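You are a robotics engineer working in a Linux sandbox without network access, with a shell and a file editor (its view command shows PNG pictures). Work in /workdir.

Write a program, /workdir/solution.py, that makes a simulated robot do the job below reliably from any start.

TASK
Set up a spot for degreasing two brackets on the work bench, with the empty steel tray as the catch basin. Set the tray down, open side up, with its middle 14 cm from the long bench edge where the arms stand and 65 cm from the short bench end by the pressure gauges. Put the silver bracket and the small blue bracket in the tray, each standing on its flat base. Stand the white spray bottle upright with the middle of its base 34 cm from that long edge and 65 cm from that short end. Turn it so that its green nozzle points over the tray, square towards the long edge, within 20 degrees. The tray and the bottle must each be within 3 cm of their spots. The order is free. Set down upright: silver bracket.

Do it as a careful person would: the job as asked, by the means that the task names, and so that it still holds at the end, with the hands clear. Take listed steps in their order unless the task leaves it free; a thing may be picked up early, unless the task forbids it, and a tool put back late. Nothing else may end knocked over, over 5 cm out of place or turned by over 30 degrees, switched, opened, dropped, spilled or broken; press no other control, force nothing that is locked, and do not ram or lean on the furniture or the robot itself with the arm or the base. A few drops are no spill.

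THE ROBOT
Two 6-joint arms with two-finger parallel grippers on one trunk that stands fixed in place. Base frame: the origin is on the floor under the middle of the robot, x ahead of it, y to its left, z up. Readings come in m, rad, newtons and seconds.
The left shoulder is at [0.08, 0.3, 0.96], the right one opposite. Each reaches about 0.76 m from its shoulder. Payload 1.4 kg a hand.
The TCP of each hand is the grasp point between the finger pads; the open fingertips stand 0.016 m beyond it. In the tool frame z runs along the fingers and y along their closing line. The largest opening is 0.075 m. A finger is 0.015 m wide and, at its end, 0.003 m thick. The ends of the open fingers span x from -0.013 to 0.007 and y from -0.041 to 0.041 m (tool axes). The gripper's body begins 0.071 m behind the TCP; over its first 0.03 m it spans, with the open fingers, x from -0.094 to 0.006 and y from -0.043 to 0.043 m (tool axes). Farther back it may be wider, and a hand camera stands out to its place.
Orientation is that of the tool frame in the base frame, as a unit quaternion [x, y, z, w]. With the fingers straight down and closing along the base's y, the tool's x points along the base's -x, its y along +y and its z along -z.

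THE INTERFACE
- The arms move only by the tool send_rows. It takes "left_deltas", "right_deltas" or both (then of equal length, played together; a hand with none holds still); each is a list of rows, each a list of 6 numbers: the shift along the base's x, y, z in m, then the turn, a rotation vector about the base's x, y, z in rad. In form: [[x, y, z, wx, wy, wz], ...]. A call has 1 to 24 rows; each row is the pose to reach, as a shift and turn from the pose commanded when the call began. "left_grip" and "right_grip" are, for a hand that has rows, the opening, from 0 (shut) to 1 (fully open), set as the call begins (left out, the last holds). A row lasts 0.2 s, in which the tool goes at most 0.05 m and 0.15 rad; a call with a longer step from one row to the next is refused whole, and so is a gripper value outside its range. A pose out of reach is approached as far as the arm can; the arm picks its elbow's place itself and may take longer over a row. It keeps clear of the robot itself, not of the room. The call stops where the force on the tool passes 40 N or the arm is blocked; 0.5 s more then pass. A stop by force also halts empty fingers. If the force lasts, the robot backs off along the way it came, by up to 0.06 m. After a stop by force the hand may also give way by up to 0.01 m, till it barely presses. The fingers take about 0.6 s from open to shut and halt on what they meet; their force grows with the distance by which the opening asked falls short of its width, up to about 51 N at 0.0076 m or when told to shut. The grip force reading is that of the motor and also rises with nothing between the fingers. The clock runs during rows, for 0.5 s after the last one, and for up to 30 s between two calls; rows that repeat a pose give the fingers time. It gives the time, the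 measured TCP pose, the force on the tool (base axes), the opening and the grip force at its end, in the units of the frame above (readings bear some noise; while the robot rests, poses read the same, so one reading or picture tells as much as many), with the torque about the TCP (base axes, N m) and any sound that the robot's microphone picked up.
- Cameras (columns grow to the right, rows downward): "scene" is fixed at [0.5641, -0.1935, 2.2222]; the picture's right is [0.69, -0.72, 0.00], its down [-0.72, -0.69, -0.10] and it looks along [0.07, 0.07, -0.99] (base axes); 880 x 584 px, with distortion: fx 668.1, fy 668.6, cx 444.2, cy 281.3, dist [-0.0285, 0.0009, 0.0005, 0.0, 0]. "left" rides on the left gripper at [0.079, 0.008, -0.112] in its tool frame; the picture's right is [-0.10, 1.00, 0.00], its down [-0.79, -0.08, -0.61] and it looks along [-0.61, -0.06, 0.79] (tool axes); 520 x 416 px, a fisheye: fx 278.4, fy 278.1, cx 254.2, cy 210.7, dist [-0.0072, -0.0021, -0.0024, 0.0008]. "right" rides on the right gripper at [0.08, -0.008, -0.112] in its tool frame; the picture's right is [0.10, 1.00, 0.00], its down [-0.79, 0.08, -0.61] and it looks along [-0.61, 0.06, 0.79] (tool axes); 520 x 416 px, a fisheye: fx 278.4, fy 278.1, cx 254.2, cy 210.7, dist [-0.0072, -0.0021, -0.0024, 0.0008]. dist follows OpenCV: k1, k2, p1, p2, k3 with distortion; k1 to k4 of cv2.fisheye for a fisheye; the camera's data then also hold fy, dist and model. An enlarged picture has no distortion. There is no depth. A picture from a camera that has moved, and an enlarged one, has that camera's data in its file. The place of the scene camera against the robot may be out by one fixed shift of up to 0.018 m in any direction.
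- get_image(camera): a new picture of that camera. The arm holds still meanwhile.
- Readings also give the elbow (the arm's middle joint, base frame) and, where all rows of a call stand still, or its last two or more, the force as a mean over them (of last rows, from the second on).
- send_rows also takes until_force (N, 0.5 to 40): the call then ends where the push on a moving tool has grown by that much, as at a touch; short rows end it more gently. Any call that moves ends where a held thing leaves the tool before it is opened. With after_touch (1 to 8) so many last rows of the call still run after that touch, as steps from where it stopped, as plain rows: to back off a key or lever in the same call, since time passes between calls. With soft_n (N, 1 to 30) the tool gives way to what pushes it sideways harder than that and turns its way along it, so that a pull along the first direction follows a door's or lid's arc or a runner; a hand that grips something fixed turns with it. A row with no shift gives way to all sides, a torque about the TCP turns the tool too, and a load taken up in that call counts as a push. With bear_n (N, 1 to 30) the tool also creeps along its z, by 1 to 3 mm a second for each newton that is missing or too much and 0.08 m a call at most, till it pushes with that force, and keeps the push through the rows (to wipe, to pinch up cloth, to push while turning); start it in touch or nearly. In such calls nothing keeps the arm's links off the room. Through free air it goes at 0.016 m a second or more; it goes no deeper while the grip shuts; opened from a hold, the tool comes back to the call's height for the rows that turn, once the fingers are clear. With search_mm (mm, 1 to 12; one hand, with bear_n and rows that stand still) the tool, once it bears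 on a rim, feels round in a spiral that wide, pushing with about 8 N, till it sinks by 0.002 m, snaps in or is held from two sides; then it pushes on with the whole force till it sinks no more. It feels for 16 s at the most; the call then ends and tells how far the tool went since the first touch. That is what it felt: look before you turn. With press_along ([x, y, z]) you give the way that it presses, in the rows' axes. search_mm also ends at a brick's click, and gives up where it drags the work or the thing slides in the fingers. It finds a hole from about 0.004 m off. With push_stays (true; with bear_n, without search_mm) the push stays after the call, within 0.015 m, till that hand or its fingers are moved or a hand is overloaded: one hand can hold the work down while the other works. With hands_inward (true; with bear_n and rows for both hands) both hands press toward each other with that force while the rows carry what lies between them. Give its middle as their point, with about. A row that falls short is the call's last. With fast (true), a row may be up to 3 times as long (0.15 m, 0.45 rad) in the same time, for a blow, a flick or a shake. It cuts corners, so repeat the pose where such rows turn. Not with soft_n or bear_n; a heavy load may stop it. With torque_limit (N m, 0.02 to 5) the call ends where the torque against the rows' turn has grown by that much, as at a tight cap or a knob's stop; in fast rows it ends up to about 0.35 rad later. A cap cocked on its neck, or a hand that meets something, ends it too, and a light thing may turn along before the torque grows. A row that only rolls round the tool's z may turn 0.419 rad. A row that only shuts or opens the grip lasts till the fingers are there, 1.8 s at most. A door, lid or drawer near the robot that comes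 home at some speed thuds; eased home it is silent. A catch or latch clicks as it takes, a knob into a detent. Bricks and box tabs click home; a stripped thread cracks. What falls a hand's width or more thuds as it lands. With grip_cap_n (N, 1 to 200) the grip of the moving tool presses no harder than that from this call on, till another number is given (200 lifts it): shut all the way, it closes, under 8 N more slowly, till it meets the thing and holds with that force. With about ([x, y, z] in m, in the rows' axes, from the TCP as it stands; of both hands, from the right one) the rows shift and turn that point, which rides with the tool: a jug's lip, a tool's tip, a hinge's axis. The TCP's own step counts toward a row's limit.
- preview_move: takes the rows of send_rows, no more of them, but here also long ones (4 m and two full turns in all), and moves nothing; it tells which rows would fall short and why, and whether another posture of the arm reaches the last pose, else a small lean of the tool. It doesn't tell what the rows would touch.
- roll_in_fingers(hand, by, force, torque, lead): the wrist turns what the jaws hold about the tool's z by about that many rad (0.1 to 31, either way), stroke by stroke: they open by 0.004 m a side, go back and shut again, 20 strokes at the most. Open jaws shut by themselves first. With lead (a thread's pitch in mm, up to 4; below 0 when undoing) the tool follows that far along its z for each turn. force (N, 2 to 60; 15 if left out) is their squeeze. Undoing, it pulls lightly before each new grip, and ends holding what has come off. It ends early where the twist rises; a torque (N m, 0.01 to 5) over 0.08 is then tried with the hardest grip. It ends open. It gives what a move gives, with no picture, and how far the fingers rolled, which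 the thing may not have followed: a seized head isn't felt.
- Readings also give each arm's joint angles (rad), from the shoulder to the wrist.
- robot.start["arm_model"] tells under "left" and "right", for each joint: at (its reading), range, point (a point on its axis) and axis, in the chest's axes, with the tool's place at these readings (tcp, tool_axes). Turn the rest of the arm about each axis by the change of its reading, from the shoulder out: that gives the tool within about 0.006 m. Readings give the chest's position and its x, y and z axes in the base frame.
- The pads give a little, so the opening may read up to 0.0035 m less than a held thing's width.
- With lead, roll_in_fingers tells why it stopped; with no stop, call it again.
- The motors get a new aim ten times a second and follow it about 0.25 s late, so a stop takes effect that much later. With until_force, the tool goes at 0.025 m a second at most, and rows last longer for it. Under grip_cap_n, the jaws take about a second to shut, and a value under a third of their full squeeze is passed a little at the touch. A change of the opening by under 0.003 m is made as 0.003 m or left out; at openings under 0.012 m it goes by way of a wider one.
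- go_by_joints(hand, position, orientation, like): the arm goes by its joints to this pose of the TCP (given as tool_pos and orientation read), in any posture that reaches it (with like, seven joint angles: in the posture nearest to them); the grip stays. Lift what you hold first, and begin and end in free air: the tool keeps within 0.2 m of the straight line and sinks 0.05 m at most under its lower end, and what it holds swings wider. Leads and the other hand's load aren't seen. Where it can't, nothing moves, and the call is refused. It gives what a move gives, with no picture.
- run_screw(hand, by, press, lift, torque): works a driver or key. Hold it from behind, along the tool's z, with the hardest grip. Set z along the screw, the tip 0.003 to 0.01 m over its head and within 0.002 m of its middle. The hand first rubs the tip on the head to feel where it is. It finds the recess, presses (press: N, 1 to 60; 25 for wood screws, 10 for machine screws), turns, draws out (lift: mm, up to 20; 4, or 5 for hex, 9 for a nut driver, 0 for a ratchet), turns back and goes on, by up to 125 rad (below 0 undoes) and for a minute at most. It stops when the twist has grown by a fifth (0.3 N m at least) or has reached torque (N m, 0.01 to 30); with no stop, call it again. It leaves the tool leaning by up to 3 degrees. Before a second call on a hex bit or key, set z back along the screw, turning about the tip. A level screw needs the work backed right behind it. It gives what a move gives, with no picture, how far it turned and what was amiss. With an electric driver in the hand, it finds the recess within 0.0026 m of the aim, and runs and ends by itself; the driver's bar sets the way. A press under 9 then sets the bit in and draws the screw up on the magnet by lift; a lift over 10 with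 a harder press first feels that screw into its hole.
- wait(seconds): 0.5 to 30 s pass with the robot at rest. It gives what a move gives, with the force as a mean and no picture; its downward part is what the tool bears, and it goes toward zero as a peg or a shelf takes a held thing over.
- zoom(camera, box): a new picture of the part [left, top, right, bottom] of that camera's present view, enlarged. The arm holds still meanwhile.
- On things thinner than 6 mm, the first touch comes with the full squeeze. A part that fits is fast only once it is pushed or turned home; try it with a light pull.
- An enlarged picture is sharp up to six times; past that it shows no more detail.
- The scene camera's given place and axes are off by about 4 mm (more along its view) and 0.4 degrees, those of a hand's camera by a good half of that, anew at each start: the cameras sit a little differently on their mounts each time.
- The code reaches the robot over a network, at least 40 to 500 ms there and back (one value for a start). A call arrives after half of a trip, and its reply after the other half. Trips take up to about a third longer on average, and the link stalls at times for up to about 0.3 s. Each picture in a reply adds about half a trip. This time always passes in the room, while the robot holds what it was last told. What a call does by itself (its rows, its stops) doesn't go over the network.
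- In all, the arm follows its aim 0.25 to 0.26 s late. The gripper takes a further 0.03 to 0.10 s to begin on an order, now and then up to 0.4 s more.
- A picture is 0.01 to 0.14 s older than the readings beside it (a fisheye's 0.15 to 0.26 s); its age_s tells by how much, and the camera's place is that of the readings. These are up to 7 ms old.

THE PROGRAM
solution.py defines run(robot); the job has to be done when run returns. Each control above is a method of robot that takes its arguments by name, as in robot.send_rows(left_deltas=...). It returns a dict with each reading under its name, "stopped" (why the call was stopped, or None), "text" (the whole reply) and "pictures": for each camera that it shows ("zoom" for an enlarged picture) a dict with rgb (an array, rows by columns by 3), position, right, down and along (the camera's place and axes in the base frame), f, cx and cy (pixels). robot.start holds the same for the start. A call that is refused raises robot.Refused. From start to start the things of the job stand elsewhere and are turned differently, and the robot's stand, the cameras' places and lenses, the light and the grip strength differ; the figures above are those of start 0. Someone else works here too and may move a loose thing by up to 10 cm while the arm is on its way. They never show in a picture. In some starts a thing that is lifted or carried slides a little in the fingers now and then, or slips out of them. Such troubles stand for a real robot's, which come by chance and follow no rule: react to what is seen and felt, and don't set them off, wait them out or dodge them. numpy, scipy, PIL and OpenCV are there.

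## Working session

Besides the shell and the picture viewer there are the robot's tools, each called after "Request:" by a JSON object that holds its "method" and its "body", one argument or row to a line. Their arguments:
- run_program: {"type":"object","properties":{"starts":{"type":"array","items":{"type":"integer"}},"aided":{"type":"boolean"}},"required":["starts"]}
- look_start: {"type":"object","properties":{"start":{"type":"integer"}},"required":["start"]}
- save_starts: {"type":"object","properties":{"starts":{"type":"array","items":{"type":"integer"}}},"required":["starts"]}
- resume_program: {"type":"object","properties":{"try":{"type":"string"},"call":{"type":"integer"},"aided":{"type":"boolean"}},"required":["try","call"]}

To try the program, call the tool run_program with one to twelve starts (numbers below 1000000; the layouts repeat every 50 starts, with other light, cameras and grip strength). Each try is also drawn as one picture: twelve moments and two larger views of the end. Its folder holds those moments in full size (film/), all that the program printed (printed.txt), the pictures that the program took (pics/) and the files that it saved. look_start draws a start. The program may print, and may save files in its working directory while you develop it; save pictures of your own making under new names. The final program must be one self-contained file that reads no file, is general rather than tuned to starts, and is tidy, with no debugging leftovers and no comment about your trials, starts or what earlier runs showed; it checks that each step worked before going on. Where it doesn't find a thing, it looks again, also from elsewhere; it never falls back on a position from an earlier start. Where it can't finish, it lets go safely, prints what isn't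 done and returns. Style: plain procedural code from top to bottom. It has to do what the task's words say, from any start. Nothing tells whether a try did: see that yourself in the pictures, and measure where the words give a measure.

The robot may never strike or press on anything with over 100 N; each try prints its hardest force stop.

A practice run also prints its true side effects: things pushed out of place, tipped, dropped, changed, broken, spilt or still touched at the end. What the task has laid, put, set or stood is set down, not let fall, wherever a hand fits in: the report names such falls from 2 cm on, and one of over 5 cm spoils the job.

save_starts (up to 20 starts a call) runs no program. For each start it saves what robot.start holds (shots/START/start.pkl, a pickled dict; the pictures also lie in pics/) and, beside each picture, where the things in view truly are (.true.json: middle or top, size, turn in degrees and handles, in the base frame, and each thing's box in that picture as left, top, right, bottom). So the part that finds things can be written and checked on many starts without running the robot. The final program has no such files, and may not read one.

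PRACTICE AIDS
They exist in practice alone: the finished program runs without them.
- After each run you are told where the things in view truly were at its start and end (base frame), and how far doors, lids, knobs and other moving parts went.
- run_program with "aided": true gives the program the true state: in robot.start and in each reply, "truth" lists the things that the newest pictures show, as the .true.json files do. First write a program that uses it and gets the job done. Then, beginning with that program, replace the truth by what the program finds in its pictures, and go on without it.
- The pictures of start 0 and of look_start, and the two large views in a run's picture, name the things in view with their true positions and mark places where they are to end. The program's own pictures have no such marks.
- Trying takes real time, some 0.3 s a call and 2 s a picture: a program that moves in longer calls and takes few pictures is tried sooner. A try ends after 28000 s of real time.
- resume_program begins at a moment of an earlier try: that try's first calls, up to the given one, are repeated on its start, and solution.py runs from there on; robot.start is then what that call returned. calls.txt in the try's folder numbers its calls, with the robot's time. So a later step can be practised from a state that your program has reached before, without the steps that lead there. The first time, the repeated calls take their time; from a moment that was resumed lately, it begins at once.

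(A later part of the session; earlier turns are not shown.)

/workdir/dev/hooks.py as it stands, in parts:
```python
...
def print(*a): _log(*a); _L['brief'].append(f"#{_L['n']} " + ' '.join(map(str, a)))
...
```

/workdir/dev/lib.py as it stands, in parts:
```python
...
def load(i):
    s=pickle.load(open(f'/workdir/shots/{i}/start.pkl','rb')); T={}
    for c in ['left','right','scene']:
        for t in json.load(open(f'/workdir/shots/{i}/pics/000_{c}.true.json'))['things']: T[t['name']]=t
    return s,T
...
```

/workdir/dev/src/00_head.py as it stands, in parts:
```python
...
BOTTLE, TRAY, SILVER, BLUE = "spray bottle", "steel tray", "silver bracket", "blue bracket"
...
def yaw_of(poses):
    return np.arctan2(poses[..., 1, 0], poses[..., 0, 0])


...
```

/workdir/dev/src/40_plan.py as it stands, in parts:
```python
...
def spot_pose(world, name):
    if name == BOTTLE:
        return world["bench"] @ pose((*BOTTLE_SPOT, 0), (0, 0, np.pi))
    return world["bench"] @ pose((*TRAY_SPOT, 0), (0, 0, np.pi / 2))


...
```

```bash
cd /workdir/dev; cat src/70_job.py; cat hooks.py lib.py show.py ed.py build.py
```

```text
# ---------------------------------------------------------------- picking up and setting down

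HELD_WIDTHS = {BOTTLE: (0.022, 0.037), TRAY: (0.0008, 0.012), SILVER: (0.022, 0.036), BLUE: (0.022, 0.036)}
BOTTLE_LIFT = 4.0  # newtons; the full bottle's whole weight would bend the arm too far, so it skims the bench


def goal_anchor(world, name):
    return world["places"][TRAY] if name in BRACKETS and TRAY in world["places"] else spot_pose(world, name)


def holds(world, hand, name):
    return HELD_WIDTHS[name][0] < grip_width(world, hand) < HELD_WIDTHS[name][1]


def pick_up(world, plan):
    """Home in on a thing and shut the fingers on it. Returns what went wrong, or None."""
    name, hand, grasp = plan["name"], plan["hand"], plan["grasp"]
    stand_offs = STAND_OFFS[name]
    trouble = go_to(world, hand, backed_off(world["places"][name] @ grasp, stand_offs[0]), plan["opening"])
    if trouble:
        return trouble
    seen = sight(world, hand, name, world["places"][name], 1.2 * np.sqrt(np.diag(sighting_spread(world, hand))))
    if seen is None or (apart(seen, world["places"][name]) > 0.015 and not plan["repeated"] and not still_there(world, name)):
        return "the hand camera doesn't show it where it was"
    seen = calibrate(world, hand, name, seen)
    for stand_off, next_off in zip(stand_offs, stand_offs[1:]):
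        if np.isinf(solve_arm(hand, seen @ grasp)[1]):
            return "it is out of reach"
        trouble = settle(world, hand, backed_off(seen @ grasp, stand_off), 1) or follow(world, hand, [backed_off(seen @ grasp, next_off)], CAREFUL)
        if trouble:
            return trouble
        seen = sight(world, hand, name, seen, SIGHTING_NOISE)
        if seen is None:
            return "it has moved"
        seen = calibrate(world, hand, name, seen)
    trouble = settle(world, hand, backed_off(seen @ grasp, stand_offs[-1] - 0.005), 1) or settle(world, hand, seen @ grasp, 3)
    if trouble:
        return trouble
    if np.linalg.norm(twist(tool_pose(world, hand), seen @ grasp)[:3]) > 0.01:
        return "the hand doesn't get there"
    set_opening(world, hand, 0)
    return None if holds(world, hand, name) else "the fingers missed it"


def tray_is_there(world, hand, name):
    """Whether the tray still lies where it was, under the held bracket."""
    if still_there(world, TRAY):
        return True
    seen = sight(world, hand, TRAY, world["places"][TRAY], SIGHTING_NOISE, name)
    return seen is not None and apart(seen, world["places"][TRAY]) < 0.015


def carry(world, plan):
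    """Carry the held thing to its target and set it down; in trouble, take it back. Returns what went wrong, or None."""
    name, hand, hold = plan["name"], plan["hand"], plan["hold"]
    lift = BOTTLE_LIFT if name == BOTTLE else None
    start = tool_pose(world, hand) @ np.linalg.inv(hold)
    target = goal_anchor(world, name) @ plan["offset"]
    path = plan["path"].copy()
    path[:, :2, 3] += np.linspace((start - path[0])[:2, 3], (target - path[-1])[:2, 3], len(path))
    trouble = follow(world, hand, path[:1] @ hold, SLOW, lift=lift)
    if not trouble and name != BOTTLE:
        trouble = settle(world, hand, path[0] @ hold, 3)
    trouble = trouble or follow(world, hand, path[1:] @ hold, CAREFUL, lift=lift)
    world["places"][name] = tool_pose(world, hand) @ np.linalg.inv(hold)
    if not trouble and name in BRACKETS and plan["final"] and not plan["repeated"] and not tray_is_there(world, hand, name):
        trouble = "the tray isn't where it was"
    if trouble and holds(world, hand, name):
        reached, target = apart(path, world["places"][name]).argmin(), start
        follow(world, hand, path[reached::-1] @ hold, CAREFUL, lift=lift)
    if holds(world, hand, name):
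        set_down(world, hand, target @ hold, lift)
    world["places"][name] = resting(world, name, tool_pose(world, hand) @ np.linalg.inv(hold))
    return trouble


def set_down(world, hand, goal, lift):
    """Bring the held thing down at a pose of the tool until the bench or the tray bears it."""
    if lift:
        short = twist(tool_pose(world, hand), goal)[:3] * (1, 1, 0)
        follow(world, hand, [pose(short) @ goal], SLOW, lift=lift)
    elif not settle(world, hand, pose((0, 0, 0.01)) @ goal, 2):
        stalls = 0
        for _ in range(10):
            height = tool_pose(world, hand)[2, 3]
            if stalls >= (2 if height < goal[2, 3] + 0.007 else 4) or follow(world, hand, [pose((0, 0, height - 0.005 - goal[2, 3])) @ goal], SLOW):
                break
            stalls = stalls + 1 if height - tool_pose(world, hand)[2, 3] < 0.002 else 0
    follow(world, hand, [tool_pose(world, hand)], SLOW, lift=0.0)


def let_go(world, plan):
    """Open the fingers, back off the way the hand came and park it."""
    name, hand = plan["name"], plan["hand"]
    if grip_width(world, hand) < RELEASE_OPENINGS[name] - 0.008:
        set_opening(world, hand, RELEASE_OPENINGS[name])
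    tool = tool_pose(world, hand)
    if apart(tool, world["places"][name]) < SHAPES[name]["radius"] + 0.05:
        lifted = pose((0, 0, 0 if name == BOTTLE else 0.022)) @ tool
        follow(world, hand, [lifted, backed_off(lifted, STAND_OFFS[name][0] - 0.03 * (name != BOTTLE))], CAREFUL)
    park(world, hand)


# ---------------------------------------------------------------- the job

MOST_CYCLES = 14


def is_done(world, name):
    if name not in world["places"]:
        return False
    if name in BRACKETS:
        return in_tray(world, name)
    place, spot = world["places"][name], spot_pose(world, name)
    limit = 0.018 if world["moves"][name] < 4 else 0.026
    return apart(place, spot) < limit + 0.006 * (name == BOTTLE) and (name == TRAY or abs(wrap(yaw_of(place) - yaw_of(spot))) < np.radians(14))


def run(robot):
    world = {"robot": robot, "reading": robot.start, "aim": {}, "misread": dict.fromkeys(HANDS, np.zeros(6)),
             "doubt": FIRST_DOUBT, "correction": np.eye(4), "places": {}, "moves": dict.fromkeys(SHAPES, 0)}
    for hand in HANDS:
        raise_and_park(world, hand)
    if not locate_bench(world):
        print("Nothing is done: the bench wasn't found.")
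        return
    failures, last_failed = [], None
    for cycle in range(MOST_CYCLES + 1):
        survey(world)
        undone = [name for name in SHAPES if not is_done(world, name)]
        if not undone or cycle == MOST_CYCLES:
            break
        plan = plan_next(world, undone, failures, world["moves"])
        if plan is None:
            break
        name = plan["name"]
        plan["offset"], plan["repeated"] = np.linalg.inv(goal_anchor(world, name)) @ plan["target"], name == last_failed
        trouble = pick_up(world, plan) or carry(world, plan)
        let_go(world, plan)
        last_failed = name if trouble else None
        if trouble:
            print(f"The {name} wasn't set down as planned: {trouble}.")
            failures.append(plan)
            world["doubt"] = world["doubt"] + 0.15 * FIRST_DOUBT
        else:
            world["moves"][name] += 1
    print("Not done: " + ", ".join(undone) + "." if undone else "The job is done.")


# ======================= DEV HOOKS =======================
import pickle as _pk, time as _tm, traceback as _tb, builtins as _bi
np.set_printoptions(precision=3, suppress=True, linewidth=200)
_TN = {BOTTLE: 'spray bottle', TRAY: 'steel parts tray', SILVER: 'plain bracket', BLUE: 'small blue bracket'}
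_L = {'calls': [], 'fits': [], 'n': 0, 'truth': {}, 'surveys': [], 'text': [], 'brief': []}
def _log(*a): _L['text'].append(' '.join(map(str, a)))
def print(*a): _log(*a); _L['brief'].append(f"#{_L['n']} " + ' '.join(map(str, a)))
def _true(n):
    t = _L['truth'].get(_TN[n])
    if t is None: return None
    c = t['centre']; a = np.radians(t.get('yaw', 0))
    if n == BOTTLE: return standing(c[0]+.003*np.cos(a), c[1]+.003*np.sin(a), a+np.pi, c[2]-1.035)
    return standing(c[0], c[1], a, c[2]-.9-SHAPES[n]['height']/2)
def _err(n, p):
    t = _true(n)
    if t is None: return ''
    return f"err {((p-t)[:3,3]*1000).round().astype(int)} {np.degrees(wrap(yaw_of(p)-yaw_of(t),SHAPES[n]['period'])):.0f}deg"
class _Proxy:
    def __init__(s, r):
        s._r = r; s.start = r.start; s.Refused = r.Refused
        for t in r.start.get('truth') or []: _L['truth'][t['name']] = t
    def __getattr__(s, k):
        f = getattr(s._r, k)
        def g(**kw):
            r = f(**kw); _L['n'] += 1
            _L['calls'].append((k, kw, {a: b for a, b in r.items() if a != 'pictures'}))
            if k == 'send_rows':
                h = 'left' if 'left_deltas' in kw else 'right'; d = np.array(kw[h+'_deltas'])
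                oor = [r[a][-40:] for a in r if 'reach' in a]; snd = [l for l in r['text'].split('\n') if 'sound' in l or 'hear' in l]
                _log(f"      #{_L['n']} t{r['time_s']} {h[0]} n{len(d)} d{(d[-1,:3]*1000).round()} -> {(np.array(r[h+'_tool_pos'])*1000).round()} F{r[h+'_contact_force']} w{r[h+'_gripper_width']}", r['stopped'] or '', oor or '', snd or '')
                if snd: print('SOUND', snd)
            for t in r.get('truth') or []:
                o = _L['truth'].get(t['name'])
                if o and 'centre' in t and 'tilt' in t and 'spacer' not in t['name'] and (np.linalg.norm(np.subtract(o['centre'], t['centre'])) > .002 or o['tilt'] != t['tilt'] or abs(o['yaw'] - t['yaw']) > 1):
                    _log(f"        TRUE #{_L['n']} {t['name']} {t['centre']} yaw{t['yaw']} tilt{t['tilt']} foot{t['foot_top_z'][0]} moved {(np.subtract(t['centre'], o['centre'])*1000).round()} {t['yaw']-o['yaw']}")
                _L['truth'][t['name']] = t
            return r
        return g
def _pack(view):
    v = {k: view[k] for k in ('position','right','down','along','f','cx','cy','fy','dist','model') if k in view}
    v['jpg'] = cv2.imencode('.jpg', view['rgb'], [1, 97])[1]; v['openpng'] = cv2.imencode('.png', view['open'])[1]
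    return v
_search_near = search_near
def search_near(shape, view, guess, *a, **k):
    t0 = _tm.process_time(); r = _search_near(shape, view, guess, *a, **k); p, q = r[:2]
    name = ([n for n in SHAPES if shape is SHAPES[n] or shape is HAND_SHAPES[n]] + [None])[0]
    kind = 'hand' if view.get('model') == 'fisheye' else 'zoom'
    _L['fits'].append(dict(n=_L['n'], kind=kind, name=name, view=_pack(view), guess=guess, args=a, kw=k, place=p, q=q, true=name and _true(name), truth=dict(_L['truth'])))
    _log(f"    fit{len(_L['fits'])-1} #{_L['n']} {kind} {str(name)[:6]} q{q:.2f} at {p[:3,3]} d{((p-guess)[:3,3]*1000).round().astype(int)} tilt{np.degrees(p[:2,2]).round(1)} {name and _err(name,p)} {_tm.process_time()-t0:.1f}s")
    return r
_plan_next = plan_next
def plan_next(world, undone, *a):
    t0 = _tm.process_time(); p = _plan_next(world, undone, *a)
    _L['surveys'].append({k: v for k, v in world.items() if k not in ('robot', 'reading', 'scene')} | {'places': dict(world['places']), 'moves': dict(world['moves']), 'undone': undone, 'scene': _pack(world['scene']), 'plan': p, 'n': _L['n']})
    if p is None: print('PLAN none', undone)
    else:
        G = p['grasp']
        print(f"{p['name'][:6]} {p['hand'][0]} {'FIN' if p['final'] else 'rel'} c{p['cost']:.0f} p{-np.degrees(np.arctan2(G[2,0],-G[2,2])):.0f} h{(p['path'][:,2,3].max()-.9)*1000:.0f}")
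        _log(f"PLAN g{GRASPS[p['name']]['costs'][p['index']]:.1f} to {p['target'][:2,3]} {np.degrees(yaw_of(p['target'])):.0f} {_tm.process_time()-t0:.1f}s")
    return p
def _trace(fn):
    f = globals()[fn]
    def g(*a, **k):
        _log('  ', fn, f"#{_L['n']}")
        r = f(*a, **k)
        if fn == 'calibrate': _log('     misread', np.degrees(a[0]['misread'][a[1]]).round(1), 'bench', a[0]['bench'][:2, 3])
        if fn == 'let_go': _log('     placed', _err(a[1]['name'], goal_anchor(a[0], a[1]['name']) @ a[1]['offset']))
        return r
    globals()[fn] = g
for _f in ('pick_up', 'carry', 'set_down', 'let_go', 'survey', 'calibrate'): _trace(_f)
_run = run
def run(robot):
    try: _run(_Proxy(robot))
    except Exception: print(_tb.format_exc())
    finally:
        if 'work bench front' in _L['truth']:
            fx, fy, _ = _L['truth']['work bench front']['top']; T, B = _true(TRAY), _true(BOTTLE); tl = [_L['truth'][_TN[n]]['tilt'] for n in SHAPES]
            e = [np.hypot(T[0,3]-fx-.01, T[1,3]-fy+.17), np.hypot(B[0,3]-fx-.21, B[1,3]-fy+.17)]; y = np.degrees(wrap(yaw_of(B)-np.pi)); ins = [in_tray({'places': {TRAY: T, n: _true(n)}}, n) for n in BRACKETS]
            print('OK' if max(e) < .03 and abs(y) < 20 and all(ins) and max(tl) < 5 else 'FAIL', f'T{e[0]*1000:.0f} B{e[1]*1000:.0f} {y:.0f}deg', '' if all(ins) else ins, '' if max(tl) < 5 else tl)
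        _pk.dump(_L, open('log.pkl', 'wb')); open('log.txt', 'w').write('\n'.join(_L['text'])); _bi.print(' | '.join(_L['brief']))
import glob
exec(''.join(open(f).read() for f in sorted(glob.glob('/workdir/dev/src/*.py'))))
import pickle, json, time, sys
np.set_printoptions(precision=3,suppress=True,linewidth=220)
TN={BOTTLE:'spray bottle',TRAY:'steel parts tray',SILVER:'plain bracket',BLUE:'small blue bracket'}
def load(i):
    s=pickle.load(open(f'/workdir/shots/{i}/start.pkl','rb')); T={}
    for c in ['left','right','scene']:
        for t in json.load(open(f'/workdir/shots/{i}/pics/000_{c}.true.json'))['things']: T[t['name']]=t
    return s,T
def true_pose(T,n):
    t=T[TN[n]]; c=t['centre']; a=np.radians(t['yaw'])
    if n==BOTTLE: return standing(c[0]+.003*np.cos(a),c[1]+.003*np.sin(a),a+np.pi,c[2]-1.035)
    return standing(c[0],c[1],a,c[2]-.9-SHAPES[n]['height']/2)
def draw(view,items,k=1,box=None):
    im=view['rgb'][...,::-1].copy()
    if 'open' in view: im[view['open']==0]=im[view['open']==0]//2+np.array([40,0,40],np.uint8)
    im=cv2.resize(im,None,fx=k,fy=k,interpolation=cv2.INTER_CUBIC)
    for shape,place,col in items:
        p,_=visible_edges(shape,place,view)
        for u,v in project(view,apply(place,p)): cv2.circle(im,(int(((u+.5)*k-.5)*8),int(((v+.5)*k-.5)*8)),7,col,-1,cv2.LINE_AA,3)
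    return im
def runlog(r):
    a,_,b=str(r).partition('.'); d=glob.glob(f'/workdir/runs/{int(a):03d}_start{b or chr(42)}')[0]; return pickle.load(open(d+'/log.pkl','rb'))
def unpack(v):
    v=dict(v); v['rgb']=cv2.imdecode(v['jpg'],1); o=cv2.imdecode(v['openpng'],0); v=analyse(v); v['open']=o; return v
def sheet(ims,cols,W,out='/workdir/dev/a.jpg'):
    ims=[cv2.resize(m,(W,int(m.shape[0]*W/m.shape[1])),interpolation=cv2.INTER_AREA) for m in ims]; rows=[]
    for i in range(0,len(ims),cols):
        r=ims[i:i+cols]; H=max(m.shape[0] for m in r)
        rows.append(np.hstack([cv2.copyMakeBorder(m,0,H-m.shape[0],0,0,0) for m in r]+[np.zeros((H,W,3),np.uint8)]*(cols-len(r))))
    cv2.imwrite(out,np.vstack(rows),[1,92])
def world_of(L,k):
    w=dict(L['surveys'][k]); w['scene']=unpack(w['scene']); return w
def showmap(w,plan=None):
    im=np.zeros(w['clutter'][0][1].shape+(3,),np.uint8); im[w['clutter'][0][1]<=0]=(120,120,120); im[w['clutter'][1][1]<=0]=(60,60,200)
    top=from_above(w['scene'],w['scene']['rgb'],w['bench']@pose((-.1,-.1,0)),(im.shape[0]*.004-1e-6,im.shape[1]*.004-1e-6),.004)[...,::-1]
    im=np.where(im>0,im//2+top//2,top); im=cv2.resize(im,None,fx=3,fy=3,interpolation=0)
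    def px(p): return ((apply(np.linalg.inv(w['bench']),p)[:,1::-1]/.004+25.5)*3).astype(np.int32)
    for n,p in w['places'].items():
        for part in SHAPES[n]['parts']: cv2.polylines(im,[cv2.convexHull(px(apply(p,part)))],True,(255,0,255))
    if plan: cv2.polylines(im,[px(plan['path'][:,:3,3])],False,(0,0,255))
    return im[:600][::-1,::-1].copy()
from lib import *
cols=int(sys.argv[1]); W=int(sys.argv[2]); ims=[]; logs={}
for a in sys.argv[3:]:
    r,ks=a.split(':'); L=logs.setdefault(r,runlog(r))
    for k in ks.split(','):
        f=L['fits'][int(k)]; v=unpack(f['view']); im=draw(v,[(SHAPES[f['name']],f['place'],(0,0,255))],2 if W>560 else 1)
        if f['kind']=='hand': im=im[::-1,::-1].copy()
        cv2.putText(im,f"{r}:{k} {f['name'][:6]} q{f['q']:.2f}",(5,22),0,.7,(255,255,0),2); ims.append(im)
sheet(ims,cols,W)
import re
def sub(f,a,b):
    f='/workdir/dev/'+(f if '.' in f else __import__('glob').glob('/workdir/dev/src/'+f+'*')[0][13:]); s=open(f).read(); assert s.count(a)==1,(f,a,s.count(a)); open(f,'w').write(s.replace(a,b))
def fn(f,name,new):
    f=__import__('glob').glob('/workdir/dev/src/'+f+'*')[0]; s=open(f).read()
    m=re.search(r'^def '+name+r'\(.*?(?=^\S|\Z)',s,re.S|re.M) if False else None
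    i=s.index('def '+name+'('); m=re.search(r'\n\n\n(?=\S)|\n*\Z',s[i:]); j=i+m.start()
    open(f,'w').write(s[:i]+new.strip('\n')+s[j:] if new.strip() else s[:i]+s[j:].lstrip('\n'))
import glob,sys
s='\n\n\n'.join(open(f).read().strip('\n') for f in sorted(glob.glob('/workdir/dev/src/*.py')))+'\n'
if 'dev' in sys.argv: s+=open('/workdir/dev/hooks.py').read()
if 'quiet' in sys.argv: s=s.replace('_VERBOSE = True','_VERBOSE = False')
compile(s,'s','exec'); open('/workdir/solution.py','w').write(s); print(s.count('\n'),'lines')
```

```bash
cd /workdir; cut -c1-210 runs/014_start8/log.txt | grep -v "^      #" | head -150; ls runs/014_start8
```

```text
   survey #3
    fit0 #5 zoom spray  q0.76 at [0.441 0.126 0.9  ] d[-2  0  0] tilt[ 0. -0.] err [ 4 -7  0] 0deg 1.0s
    fit1 #6 zoom steel  q0.79 at [0.743 0.351 0.9  ] d[-1  0  0] tilt[-0. -0.] err [ 4 -8  0] -0deg 0.6s
    fit2 #7 zoom blue b q0.89 at [0.554 0.271 0.9  ] d[-1  1  0] tilt[0. 0.] err [ 4 -7  0] 0deg 0.5s
    fit3 #8 zoom silver q0.72 at [0.485 0.357 0.9  ] d[-1 -1  0] tilt[0. 0.] err [ 4 -8  0] -0deg 0.7s
spray  r FIN c0 p100 h0
PLAN g0.0 to [ 0.674 -0.106] 180 0.0s
   pick_up #8
    fit4 #11 hand spray  q0.73 at [0.433 0.146 0.918] d[-8 19 18] tilt[ 0.9 -1.4] err [-4 12 18] 1deg 3.3s
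    fit5 #12 zoom spray  q0.75 at [0.441 0.127 0.9  ] d[0 0 0] tilt[ 0. -0.] err [ 4 -7  0] 0deg 0.5s
   calibrate #12
     misread [ 0.4 -0.8 -1.2  0.4  0.2  1.3] bench [ 0.332 -0.746]
    fit6 #15 hand spray  q0.77 at [0.436 0.135 0.898] d[ 0  0 -1] tilt[1.4 0.3] err [-1  2 -2] -1deg 0.3s
   calibrate #15
     misread [ 0.4 -0.9 -1.4  0.8 -0.2  1.5] bench [ 0.331 -0.745]
    fit7 #18 hand spray  q0.75 at [0.433 0.136 0.898] d[-3  0 -1] tilt[1.3 0.3] err [-4  2 -2] -1deg 0.3s
   calibrate #18
     misread [ 0.4 -0.9 -1.4  1.1 -0.7  1.7] bench [ 0.329 -0.744]
   carry #21
        TRUE #22 spray bottle [0.434, 0.132, 1.035] yaw51.0 tilt1 foot0.9 moved [-1.  0.  0.] 1.0
        TRUE #23 spray bottle [0.479, 0.087, 1.035] yaw42.0 tilt1 foot0.9 moved [ 45. -45.   0.] -9.0
        TRUE #24 spray bottle [0.532, 0.033, 1.035] yaw30.0 tilt0 foot0.9 moved [ 53. -54.   0.] -12.0
        TRUE #25 spray bottle [0.576, -0.006, 1.035] yaw21.0 tilt0 foot0.9 moved [ 44. -39.   0.] -9.0
        TRUE #26 spray bottle [0.617, -0.045, 1.035] yaw12.0 tilt0 foot0.9 moved [ 41. -39.   0.] -9.0
        TRUE #27 spray bottle [0.661, -0.085, 1.035] yaw3.0 tilt0 foot0.9 moved [ 44. -40.   0.] -9.0
   set_down #27
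        TRUE #28 spray bottle [0.664, -0.09, 1.035] yaw3.0 tilt0 foot0.9 moved [ 3. -5.  0.] 0.0
   let_go #29
     placed err [ 4 -5  0] -3deg
   survey #33
    fit8 #35 zoom spray  q0.71 at [ 0.665 -0.085  0.9  ] d[-2  5  0] tilt[0. 0.] err [-1  5  0] -0deg 0.4s
    fit9 #36 zoom steel  q0.79 at [0.738 0.363 0.9  ] d[0 0 0] tilt[-0. -0.] err [-1  4  0] -0deg 0.4s
    fit10 #37 zoom blue b q0.89 at [0.549 0.282 0.9  ] d[0 0 0] tilt[ 0. -0.] err [-1  4  0] 0deg 0.6s
    fit11 #38 zoom silver q0.71 at [0.48  0.369 0.9  ] d[0 0 0] tilt[-0.  0.] err [-1  4  0] -0deg 0.6s
steel  l FIN c7 p54 h75
PLAN g2.8 to [ 0.47  -0.094] 90 3.1s
   pick_up #38
    fit12 #40 hand steel  q0.66 at [0.738 0.357 0.899] d[-1 -5 -1] tilt[-1.2  2.1] err [-1 -2 -1] -1deg 0.9s
   calibrate #40
     misread [ 0.2  0.7  0.2 -0.7 -1.3 -0.8] bench [ 0.328 -0.743]
    fit13 #43 hand steel  q0.55 at [0.741 0.362 0.905] d[4 0 3] tilt[-2.6  0.4] err [2 3 5] -1deg 0.2s
   calibrate #43
     misread [ 0.2  0.8  0.1 -1.5 -1.9 -0.9] bench [ 0.327 -0.743]
   carry #48
        TRUE #49 steel parts tray [0.734, 0.359, 0.914] yaw-90.0 tilt3 foot0.9 moved [-4. -1.  3.] 1.0
        TRUE #50 steel parts tray [0.735, 0.362, 0.916] yaw-90.0 tilt4 foot0.9 moved [1. 3. 2.] 0.0
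        TRUE #51 steel parts tray [0.737, 0.36, 0.914] yaw-90.0 tilt3 foot0.9 moved [ 2. -2. -2.] 0.0
        TRUE #52 steel parts tray [0.737, 0.36, 0.919] yaw-90.0 tilt2 foot0.905 moved [0. 0. 5.] 0.0
        TRUE #53 steel parts tray [0.672, 0.327, 0.934] yaw-91.0 tilt2 foot0.921 moved [-65. -33.  15.] -1.0
        TRUE #54 steel parts tray [0.64, 0.283, 0.979] yaw-90.0 tilt2 foot0.965 moved [-32. -44.  45.] 1.0
        TRUE #55 steel parts tray [0.607, 0.211, 0.992] yaw-91.0 tilt2 foot0.978 moved [-33. -72.  13.] -1.0
        TRUE #56 steel parts tray [0.577, 0.144, 0.98] yaw-91.0 tilt2 foot0.966 moved [-30. -67. -12.] 0.0
        TRUE #57 steel parts tray [0.557, 0.098, 0.941] yaw-90.0 tilt1 foot0.929 moved [-20. -46. -39.] 1.0
        TRUE #58 steel parts tray [0.521, 0.023, 0.928] yaw-91.0 tilt2 foot0.915 moved [-36. -75. -13.] -1.0
        TRUE #59 steel parts tray [0.489, -0.048, 0.927] yaw-91.0 tilt2 foot0.914 moved [-32. -71.  -1.] 0.0
        TRUE #60 steel parts tray [0.465, -0.102, 0.928] yaw-91.0 tilt2 foot0.914 moved [-24. -54.   1.] 0.0
   set_down #60
        TRUE #61 steel parts tray [0.468, -0.105, 0.929] yaw-91.0 tilt2 foot0.915 moved [ 3. -3.  1.] 0.0
        TRUE #62 steel parts tray [0.466, -0.102, 0.92] yaw-91.0 tilt2 foot0.906 moved [-2.  3. -9.] 0.0
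        TRUE #63 steel parts tray [0.466, -0.102, 0.915] yaw-91.0 tilt2 foot0.901 moved [ 0.  0. -5.] 0.0
        TRUE #64 steel parts tray [0.467, -0.103, 0.913] yaw-91.0 tilt2 foot0.9 moved [ 1. -1. -2.] 0.0
        TRUE #65 steel parts tray [0.468, -0.104, 0.914] yaw-90.0 tilt1 foot0.9 moved [ 1. -1.  1.] 1.0
   let_go #67
        TRUE #68 steel parts tray [0.467, -0.103, 0.911] yaw-91.0 tilt0 foot0.9 moved [-1.  1. -2.] 0.0
     placed err [ 1 10  0] 1deg
   survey #70
    fit14 #72 zoom spray  q0.71 at [ 0.663 -0.084  0.9  ] d[0 0 0] tilt[0. 0.] err [-3  6  0] -0deg 0.6s
    fit15 #73 zoom steel  q0.83 at [ 0.464 -0.099  0.9  ] d[-7 -4  0] tilt[0. 0.] err [-3  4  0] -0deg 0.6s
    fit16 #74 zoom blue b q0.88 at [0.547 0.283 0.9  ] d[0 0 0] tilt[0. 0.] err [-3  5  0] 0deg 0.8s
    fit17 #75 zoom silver q0.71 at [0.478 0.37  0.9  ] d[0 0 0] tilt[0. 0.] err [-3  5  0] -0deg 0.7s
silver l FIN c1 p35 h42
PLAN g0.1 to [ 0.465 -0.055] 179 1.7s
   pick_up #75
    fit18 #77 hand silver q0.84 at [0.476 0.365 0.896] d[-3 -5 -4] tilt[0.7 0.3] err [-5  0 -4] 0deg 0.4s
   calibrate #77
     misread [ 0.3  0.6  0.7 -1.5 -1.8 -1. ] bench [ 0.328 -0.744]
    fit19 #80 hand silver q0.84 at [0.481 0.366 0.897] d[3 1 0] tilt[0.3 0.2] err [ 0  1 -3] -0deg 0.3s
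   calibrate #80
     misread [ 0.3  0.5  0.8 -1.6 -1.9 -1. ] bench [ 0.329 -0.745]
   carry #84
        TRUE #85 plain bracket [0.477, 0.364, 0.925] yaw-18.0 tilt2 foot0.905 moved [-4.  0.  6.] 0.0
        TRUE #86 plain bracket [0.479, 0.365, 0.933] yaw-19.0 tilt1 foot0.913 moved [2. 1. 8.] -1.0
        TRUE #87 plain bracket [0.481, 0.365, 0.936] yaw-19.0 tilt0 foot0.917 moved [2. 0. 3.] 0.0
        TRUE #88 plain bracket [0.48, 0.285, 0.942] yaw-16.0 tilt5 foot0.92 moved [ -1. -80.   6.] 3.0
        TRUE #89 plain bracket [0.474, 0.204, 0.94] yaw-12.0 tilt4 foot0.919 moved [ -6. -81.  -2.] 4.0
        TRUE #90 plain bracket [0.472, 0.123, 0.936] yaw-9.0 tilt4 foot0.914 moved [ -2. -81.  -4.] 3.0
        TRUE #91 plain bracket [0.469, 0.046, 0.936] yaw-6.0 tilt3 foot0.915 moved [ -3. -77.   0.] 3.0
        TRUE #92 plain bracket [0.466, -0.019, 0.96] yaw-3.0 tilt3 foot0.939 moved [ -3. -65.  24.] 3.0
        TRUE #93 plain bracket [0.463, -0.062, 0.932] yaw-2.0 tilt2 foot0.912 moved [ -3. -43. -28.] 1.0
    fit20 #94 zoom steel  q0.70 at [ 0.463 -0.1    0.9  ] d[-2  0  0] tilt[0. 0.] err [-4  3  0] 0deg 0.5s
   set_down #94
        TRUE #95 plain bracket [0.467, -0.066, 0.927] yaw-1.0 tilt3 foot0.906 moved [ 4. -4. -5.] 1.0
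        TRUE #96 plain bracket [0.466, -0.065, 0.925] yaw-1.0 tilt3 foot0.904 moved [-1.  1. -2.] 0.0
        TRUE #97 plain bracket [0.466, -0.065, 0.925] yaw-1.0 tilt4 foot0.904 moved [0. 0. 0.] 0.0
   let_go #99
        TRUE #100 plain bracket [0.465, -0.064, 0.923] yaw0.0 tilt0 foot0.904 moved [ 0.  0. -2.] 1.0
     placed err [1 8 0] -1deg
   survey #104
    fit21 #106 zoom spray  q0.71 at [ 0.664 -0.086  0.9  ] d[0 0 0] tilt[0. 0.] err [-1  4  0] -0deg 0.7s
    fit22 #107 zoom steel  q0.82 at [ 0.465 -0.1    0.9  ] d[0 0 0] tilt[-0.  0.] err [-2  3  0] -0deg 0.7s
    fit23 #108 zoom blue b q0.88 at [0.549 0.281 0.9  ] d[0 0 0] tilt[ 0. -0.] err [-1  3  0] 0deg 0.6s
    fit24 #109 zoom silver q0.67 at [ 0.463 -0.061  0.904] d[-5 -4  0] tilt[0. 0.] err [-2  3  0] -0deg 0.7s
blue b l FIN c5 p45 h56
PLAN g2.5 to [ 0.464 -0.144] 149 1.3s
   pick_up #109
    fit25 #112 hand blue b q0.73 at [0.547 0.275 0.9  ] d[-3 -6  0] tilt[ 0.4 -0.2] err [-3 -3  0] -1deg 0.3s
   calibrate #112
     misread [ 0.2  0.5  0.8 -1.5 -1.8 -1. ] bench [ 0.329 -0.745]
    fit26 #115 hand blue b q0.68 at [0.55  0.275 0.901] d[2 0 1] tilt[ 0.6 -0.5] err [ 0 -3  1] -0deg 0.5s
   calibrate #115
     misread [ 0.1  0.5  0.7 -1.4 -1.6 -1. ] bench [ 0.329 -0.746]
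        TRUE #120 small blue bracket [0.548, 0.278, 0.919] yaw-66.0 tilt2 foot0.9 moved [-2.  0.  0.] 25.0
   carry #120
        TRUE #121 small blue bracket [0.547, 0.278, 0.925] yaw-66.0 tilt1 foot0.906 moved [-1.  0.  6.] 0.0
        TRUE #122 small blue bracket [0.547, 0.277, 0.927] yaw-66.0 tilt1 foot0.908 moved [ 0. -1.  2.] 0.0
        TRUE #123 small blue bracket [0.548, 0.276, 0.937] yaw-66.0 tilt2 foot0.917 moved [ 1. -1. 10.] 0.0
        TRUE #125 small blue bracket [0.53, 0.204, 0.919] yaw-60.0 tilt0 foot0.9 moved [-19. -72. -18.] 6.0
        TRUE #126 small blue bracket [0.518, 0.128, 0.919] yaw-54.0 tilt1 foot0.9 moved [-12. -76.   0.] 6.0
        TRUE #127 small blue bracket [0.491, 0.061, 0.921] yaw-48.0 tilt2 foot0.901 moved [-27. -67.   2.] 6.0
        TRUE #128 small blue bracket [0.485, -0.01, 0.949] yaw-43.0 tilt0 foot0.93 moved [ -6. -71.  28.] 5.0
        TRUE #129 plain bracket [0.454, -0.085, 0.923] yaw-4.0 tilt0 foot0.904 moved [-11. -21.   0.] -4.0
        TRUE #129 small blue bracket [0.474, -0.06, 0.953] yaw-38.0 tilt1 foot0.933 moved [-11. -50.   4.] 5.0
        TRUE #130 plain bracket [0.442, -0.14, 0.923] yaw-45.0 tilt0 foot0.904 moved [-12. -55.   0.] -41.0
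        TRUE #130 small blue bracket [0.463, -0.118, 0.953] yaw-34.0 tilt1 foot0.933 moved [-11. -58.   0.] 4.0
        TRUE #131 steel parts tray [0.467, -0.106, 0.911] yaw-91.0 tilt0 foot0.9 moved [ 0. -2.  0.] 0.0
        TRUE #131 plain bracket [0.44, -0.167, 0.923] yaw-52.0 tilt0 foot0.904 moved [ -2. -27.   0.] -7.0
        TRUE #131 small blue bracket [0.464, -0.142, 0.932] yaw-31.0 tilt0 foot0.913 moved [  1. -24. -21.] 3.0
    fit27 #132 zoom steel  q0.71 at [ 0.463 -0.104  0.9  ] d[-2 -3  0] tilt[ 0. -0.] err [-4  2  0] -0deg 0.6s
   set_down #132
        TRUE #133 steel parts tray [0.467, -0.108, 0.911] yaw-91.0 tilt0 foot0.9 moved [ 0. -2.  0.] 0.0
        TRUE #133 plain bracket [0.44, -0.169, 0.923] yaw-51.0 tilt0 foot0.904 moved [ 0. -2.  0.] 1.0
        TRUE #133 small blue bracket [0.465, -0.145, 0.93] yaw-30.0 tilt4 foot0.909 moved [ 1. -3. -2.] 1.0
        TRUE #134 small blue bracket [0.466, -0.148, 0.928] yaw-31.0 tilt9 foot0.904 moved [ 1. -3. -2.] -1.0
        TRUE #135 small blue bracket [0.465, -0.148, 0.928] yaw-31.0 tilt10 foot0.904 moved [-1.  0.  0.] 0.0
        TRUE #136 steel parts tray [0.46, -0.114, 0.911] yaw-91.0 tilt0 foot0.9 moved [-6. -4.  0.] 0.0
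        TRUE #136 plain bracket [0.433, -0.174, 0.923] yaw-51.0 tilt0 foot0.904 moved [-5. -3.  0.] 0.0
        TRUE #136 small blue bracket [0.459, -0.152, 0.928] yaw-31.0 tilt9 foot0.904 moved [-6. -4.  0.] 0.0
   let_go #139
        TRUE #140 small blue bracket [0.458, -0.147, 0.927] yaw-32.0 tilt15 foot0.904 moved [ 1.  5. -1.] 0.0
     placed err [ 6  2 -4] 1deg
   survey #144
    fit28 #146 zoom spray  q0.71 at [ 0.665 -0.087  0.9  ] d[0 0 0] tilt[0. 0.] err [-1  3  0] -0deg 0.6s
    fit29 #147 zoom steel  q0.77 at [ 0.457 -0.113  0.9  ] d[ -8 -12   0] tilt[0. 0.] err [-2  1  0] -0deg 0.8s
    fit30 #148 zoom blue b q0.77 at [ 0.455 -0.146  0.904] d[-14   4   0] tilt[0. 0.] err [-3  1 -4] 2deg 0.9s
    fit31 #149 zoom silver q0.47 at [ 0.505 -0.051  0.904] d[41 11  0] tilt[0. 0.] err [ 73 124   0] -40deg 0.6s
    fit32 #150 zoom silver q0.55 at [0.763 0.194 0.9  ] d[-1  1  0] tilt[-0. -0.] err [331 369  -4] -39deg 0.8s
    fit33 #151 zoom silver q0.52 at [0.656 0.592 0.9  ] d[-21  23   0] tilt[-0. -0.] err [224 767  -4] -35deg 0.8s
    fit34 #152 zoom silver q0.51 at [0.657 0.591 0.9  ] d[0 2 0] tilt[-0. -0.] err [225 766  -4] -40deg 0.8s
    fit35 #153 zoom silver q0.49 at [0.736 0.091 0.9  ] d[-21   5   0] tilt[-0.  0.] err [304 266  -4] -39deg 0.7s
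steel  r FIN c1 p24 h16
calls.txt
film
film.png
log.pkl
log.txt
pics
printed.txt
solution.py
```

```bash
cd /workdir; cut -c1-190 runs/014_start8/log.txt | grep -E "#(8[4-9]|9[0-4]|12[0-9]|13[0-3]) " | grep -v "plain bracket \[0.4[45]"; cat dev/t_lag.py
```

```text
      #84 t136.3 l n4 d[0. 0. 0.] -> [481. 364. 918.] F[1.1, 0.7, 2.9] w0.0277   
      #85 t137.7 l n3 d[ 1.  0. 19.] -> [476. 363. 925.] F[-0.6, -0.3, -0.8] w0.0277   
        TRUE #85 plain bracket [0.477, 0.364, 0.925] yaw-18.0 tilt2 foot0.905 moved [-4.  0.  6.] 0.0
      #86 t139.0 l n3 d[ 4.  1. 12.] -> [479. 365. 933.] F[1.0, 0.5, -1.1] w0.0277   
        TRUE #86 plain bracket [0.479, 0.365, 0.933] yaw-19.0 tilt1 foot0.913 moved [2. 1. 8.] -1.0
      #87 t140.1 l n2 d[ 2. -1.  4.] -> [480. 364. 936.] F[1.0, 0.4, -2.4] w0.0277   
        TRUE #87 plain bracket [0.481, 0.365, 0.936] yaw-19.0 tilt0 foot0.917 moved [2. 0. 3.] 0.0
      #88 t142.1 l n6 d[ -3. -81.   1.] -> [478. 285. 942.] F[-0.3, 1.5, -2.8] w0.028   
        TRUE #88 plain bracket [0.48, 0.285, 0.942] yaw-16.0 tilt5 foot0.92 moved [ -1. -80.   6.] 3.0
      #89 t144.0 l n6 d[ -5. -81.  -5.] -> [472. 204. 940.] F[-7.6, 4.1, -2.6] w0.0276   
        TRUE #89 plain bracket [0.474, 0.204, 0.94] yaw-12.0 tilt4 foot0.919 moved [ -6. -81.  -2.] 4.0
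      #90 t145.8 l n5 d[ -3. -79.  -4.] -> [471. 124. 936.] F[-3.4, 2.9, -2.0] w0.0276   
        TRUE #90 plain bracket [0.472, 0.123, 0.936] yaw-9.0 tilt4 foot0.914 moved [ -2. -81.  -4.] 3.0
      #91 t147.6 l n5 d[ -5. -77.  -1.] -> [467.  47. 936.] F[-4.5, 4.4, -2.3] w0.0276   
        TRUE #91 plain bracket [0.469, 0.046, 0.936] yaw-6.0 tilt3 foot0.915 moved [ -3. -77.   0.] 3.0
      #92 t149.3 l n5 d[ -4. -65.  24.] -> [465. -17. 961.] F[-3.6, 3.6, -1.8] w0.0276   
        TRUE #92 plain bracket [0.466, -0.019, 0.96] yaw-3.0 tilt3 foot0.939 moved [ -3. -65.  24.] 3.0
      #93 t150.9 l n4 d[ -2. -44. -28.] -> [462. -60. 934.] F[-4.2, 4.9, -1.7] w0.0276   
        TRUE #93 plain bracket [0.463, -0.062, 0.932] yaw-2.0 tilt2 foot0.912 moved [ -3. -43. -28.] 1.0
    fit20 #94 zoom steel  q0.70 at [ 0.463 -0.1    0.9  ] d[-2  0  0] tilt[0. 0.] err [-4  3  0] 0deg 0.5s
      #120 t192.7 l n4 d[0. 0. 0.] -> [549. 276. 921.] F[-6.2, -1.5, 0.5] w0.0278   
        TRUE #120 small blue bracket [0.548, 0.278, 0.919] yaw-66.0 tilt2 foot0.9 moved [-2.  0.  0.] 25.0
      #121 t194.1 l n3 d[ 0.  0. 16.] -> [548. 276. 927.] F[-4.8, -1.4, -3.2] w0.0278   
        TRUE #121 small blue bracket [0.547, 0.278, 0.925] yaw-66.0 tilt1 foot0.906 moved [-1.  0.  6.] 0.0
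      #122 t195.3 l n2 d[ 1. -0. 10.] -> [548. 276. 929.] F[2.5, -0.3, -1.6] w0.0278   
        TRUE #122 small blue bracket [0.547, 0.277, 0.927] yaw-66.0 tilt1 foot0.908 moved [ 0. -1.  2.] 0.0
      #123 t196.4 l n2 d[1. 0. 8.] -> [550. 276. 939.] F[9.5, 2.9, 0.1] w0.0278   
        TRUE #123 small blue bracket [0.548, 0.276, 0.937] yaw-66.0 tilt2 foot0.917 moved [ 1. -1. 10.] 0.0
      #124 t197.5 l n2 d[-0.  0. -2.] -> [550. 275. 939.] F[4.8, 2.2, -1.7] w0.0278   
      #125 t199.3 l n5 d[-18. -76.  -2.] -> [532. 200. 942.] F[5.4, 1.3, 1.8] w0.0274   
        TRUE #125 small blue bracket [0.53, 0.204, 0.919] yaw-60.0 tilt0 foot0.9 moved [-19. -72. -18.] 6.0
      #126 t201.1 l n5 d[-17. -76.  -5.] -> [519. 124. 941.] F[2.3, 1.2, 1.5] w0.0274   
        TRUE #126 small blue bracket [0.518, 0.128, 0.919] yaw-54.0 tilt1 foot0.9 moved [-12. -76.   0.] 6.0
      #127 t202.8 l n5 d[-18. -67.   9.] -> [495.  58. 943.] F[-3.8, 1.8, -2.7] w0.0274   
        TRUE #127 small blue bracket [0.491, 0.061, 0.921] yaw-48.0 tilt2 foot0.901 moved [-27. -67.   2.] 6.0
      #128 t204.8 l n6 d[ -8. -69.  23.] -> [488. -12. 971.] F[-5.7, 4.1, -2.8] w0.0274   
        TRUE #128 small blue bracket [0.485, -0.01, 0.949] yaw-43.0 tilt0 foot0.93 moved [ -6. -71.  28.] 5.0
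      #129 t206.4 l n4 d[-12. -51.   4.] -> [478. -61. 975.] F[-5.7, 6.2, -3.4] w0.0274   
        TRUE #129 small blue bracket [0.474, -0.06, 0.953] yaw-38.0 tilt1 foot0.933 moved [-11. -50.   4.] 5.0
      #130 t208.0 l n4 d[-13. -58.  -1.] -> [ 467. -119.  975.] F[-7.9, 11.3, -4.8] w0.0274   
        TRUE #130 small blue bracket [0.463, -0.118, 0.953] yaw-34.0 tilt1 foot0.933 moved [-11. -58.   0.] 4.0
      #131 t209.6 l n4 d[ -8. -29. -41.] -> [ 468. -144.  954.] F[-2.2, 4.2, 1.8] w0.0274   
        TRUE #131 steel parts tray [0.467, -0.106, 0.911] yaw-91.0 tilt0 foot0.9 moved [ 0. -2.  0.] 0.0
        TRUE #131 small blue bracket [0.464, -0.142, 0.932] yaw-31.0 tilt0 foot0.913 moved [  1. -24. -21.] 3.0
    fit27 #132 zoom steel  q0.71 at [ 0.463 -0.104  0.9  ] d[-2 -3  0] tilt[ 0. -0.] err [-4  2  0] -0deg 0.6s
      #133 t212.0 l n3 d[ -9.  -4. -22.] -> [ 468. -148.  951.] F[-4.0, 9.0, 4.0] w0.0275   
        TRUE #133 steel parts tray [0.467, -0.108, 0.911] yaw-91.0 tilt0 foot0.9 moved [ 0. -2.  0.] 0.0
        TRUE #133 small blue bracket [0.465, -0.145, 0.93] yaw-30.0 tilt4 foot0.909 moved [ 1. -3. -2.] 1.0
from lib import *
L=runlog(sys.argv[1]); aim={}; last={}
lo,hi=(int(sys.argv[2]),int(sys.argv[3])) if len(sys.argv)>2 else (0,0)
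lags=[]
for i,(k,kw,r) in enumerate(L['calls']):
    if k!='send_rows': continue
    h='left' if 'left_deltas' in kw else 'right'; d=np.array(kw[h+'_deltas'])[-1]; P=tool_pose({'reading':r},h)
    if h not in aim: aim[h]=P.copy()
    else:
        aim[h][:3,3]+=d[:3]; aim[h][:3,:3]=Rotation.from_rotvec(d[3:]).as_matrix()@aim[h][:3,:3]
    oor=[r[a] for a in r if 'reach' in a]
    if oor or r['stopped']: mark=i
    if lo<=i+1<=hi or (not hi and (oor or r['stopped'] or i-globals().get('mark',-9)<4)):
        print(i+1,h[0],'lag',((aim[h]-P)[:3,3]*1000).round(),np.degrees(turn_between(P,aim[h])).round(1),r[h+'_contact_force'],r[h+'_gripper_width'],np.array(r[h+'_joint angles'])[[0,1,3,4,5,6]],oor and oor[0][-32:],r['stopped'] and r['stopped'][30:55])
    if r['stopped']: aim[h]=P.copy()
```

```bash
cd /workdir/dev; cat > t_bias.py <<'E'
from lib import *
import os
for d in sorted(glob.glob('/workdir/runs/0[01][49]_start*')):
    if not os.path.exists(d+'/log.pkl'): continue
    L=pickle.load(open(d+'/log.pkl','rb'))
    if 'work bench front' not in L['truth'] or not L.get('surveys'): continue
    fx,fy,_=L['truth']['work bench front']['top']
    w=L['surveys'][0]; f=[f for f in L['fits'] if f['n']<=w['n'] and f['q']>.66]
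    e=np.mean([(x['place']-x['true'])[:2,3] for x in f],0)
    s=spot_pose(w,TRAY)[:2,3]-e
    print(d[-11:],w['end_seen'],((s-(fx+.01,fy-.17))*1000).round(1),np.degrees(yaw_of(w['bench'])).round(2))
print([t for t in L['truth'].values() if 'bench' in t['name']])
E
python t_bias.py; cat /workdir/start0/pics/000_scene.json | head -c 1500; ls /workdir/start0/pics /workdir
```

```text
{"position": [0.5641, -0.1935, 2.2222], "right": [0.6933, -0.7207, 0.0], "down": [-0.7169, -0.6897, -0.1017], "along": [0.0733, 0.0705, -0.9948], "f": 668.1, "cx": 444.2, "cy": 281.3, "fy": 668.6, "dist": [-0.0285, 0.0009, 0.0005, 0.0, 0], "model": "radial", "age_s": 0.03}/workdir:
dev
pics
runs
shots
solution.py
start0

/workdir/start0/pics:
000_left.json
000_left.png
000_right.json
000_right.png
000_scene.json
000_scene.pngTraceback (most recent call last):
  File "/workdir/dev/t_bias.py", line 6, in <module>
    if 'work bench front' not in L['truth'] or not L.get('surveys'): continue
                                 ~^^^^^^^^^
TypeError: list indices must be integers or slices, not str
```

```bash
cd /workdir/dev; sed -i "s#0\[01\]\[49\]_start#0[01][0-9]_start#; s#if 'work bench front' not in L\['truth'\]#if not isinstance(L,dict) or 'work bench front' not in L.get('truth',[])#" t_bias.py; python t_bias.py; python - <<'E'
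import json
d=json.load(open('/workdir/shots/0/pics/000_scene.true.json'))
print(d.keys())
for t in d['things']:
    print({k:v for k,v in t.items() if k!='box'})
E
```

```text
dict_keys(['time_s', 'things'])
{'name': 'steel parts tray', 'centre': [0.709, 0.271, 0.911], 'size': [0.2, 0.125, 0.022], 'yaw': -90.0, 'tilt': 0, 'foot_top_z': [0.9, 0.922]}
{'name': 'work bench front', 'top': [0.51, 0.02, 0.9], 'size': [1.52, 0.23], 'yaw': -90.0}
{'name': 'plain bracket', 'centre': [0.506, 0.311, 0.919], 'size': [0.07, 0.028, 0.038], 'yaw': 83.0, 'tilt': 0, 'foot_top_z': [0.9, 0.938]}
{'name': 'parts tray', 'top': [0.709, 0.271, 0.903], 'size': [0.188, 0.114], 'yaw': -90.0}
{'name': 'small blue bracket', 'centre': [0.41, 0.221, 0.919], 'size': [0.07, 0.028, 0.038], 'yaw': -102.0, 'tilt': 0, 'foot_top_z': [0.9, 0.938]}
{'name': 'spray bottle', 'centre': [0.479, 0.105, 1.035], 'size': [0.111, 0.058, 0.27], 'yaw': 50.0, 'tilt': 0, 'foot_top_z': [0.9, 1.17]}
{'name': 'work bench', 'top': [0.9, -0.33, 0.9], 'size': [0.54, 0.48], 'yaw': -90.0}
{'name': 'spray bottle trigger', 'centre': [0.456, 0.077, 1.125], 'handles': [[0.451, 0.072, 1.12]], 'moves': 'turns', 'axis': [0.77, -0.64, 0.0], 'pivot': [0.459, 0.08, 1.148], 'now': -0.0, 'shut_open': [0.0, 20.0]}
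{'name': 'hose offcut', 'centre': [0.625, 0.58, 0.905], 'size': [0.134, 0.033, 0.013], 'yaw': -90.0, 'tilt': 0, 'foot_top_z': [0.898, 0.912]}Traceback (most recent call last):
  File "/workdir/dev/t_bias.py", line 8, in <module>
    w=L['surveys'][0]; f=[f for f in L['fits'] if f['n']<=w['n'] and f['q']>.66]
                                                          ~^^^^^
KeyError: 'n'
```

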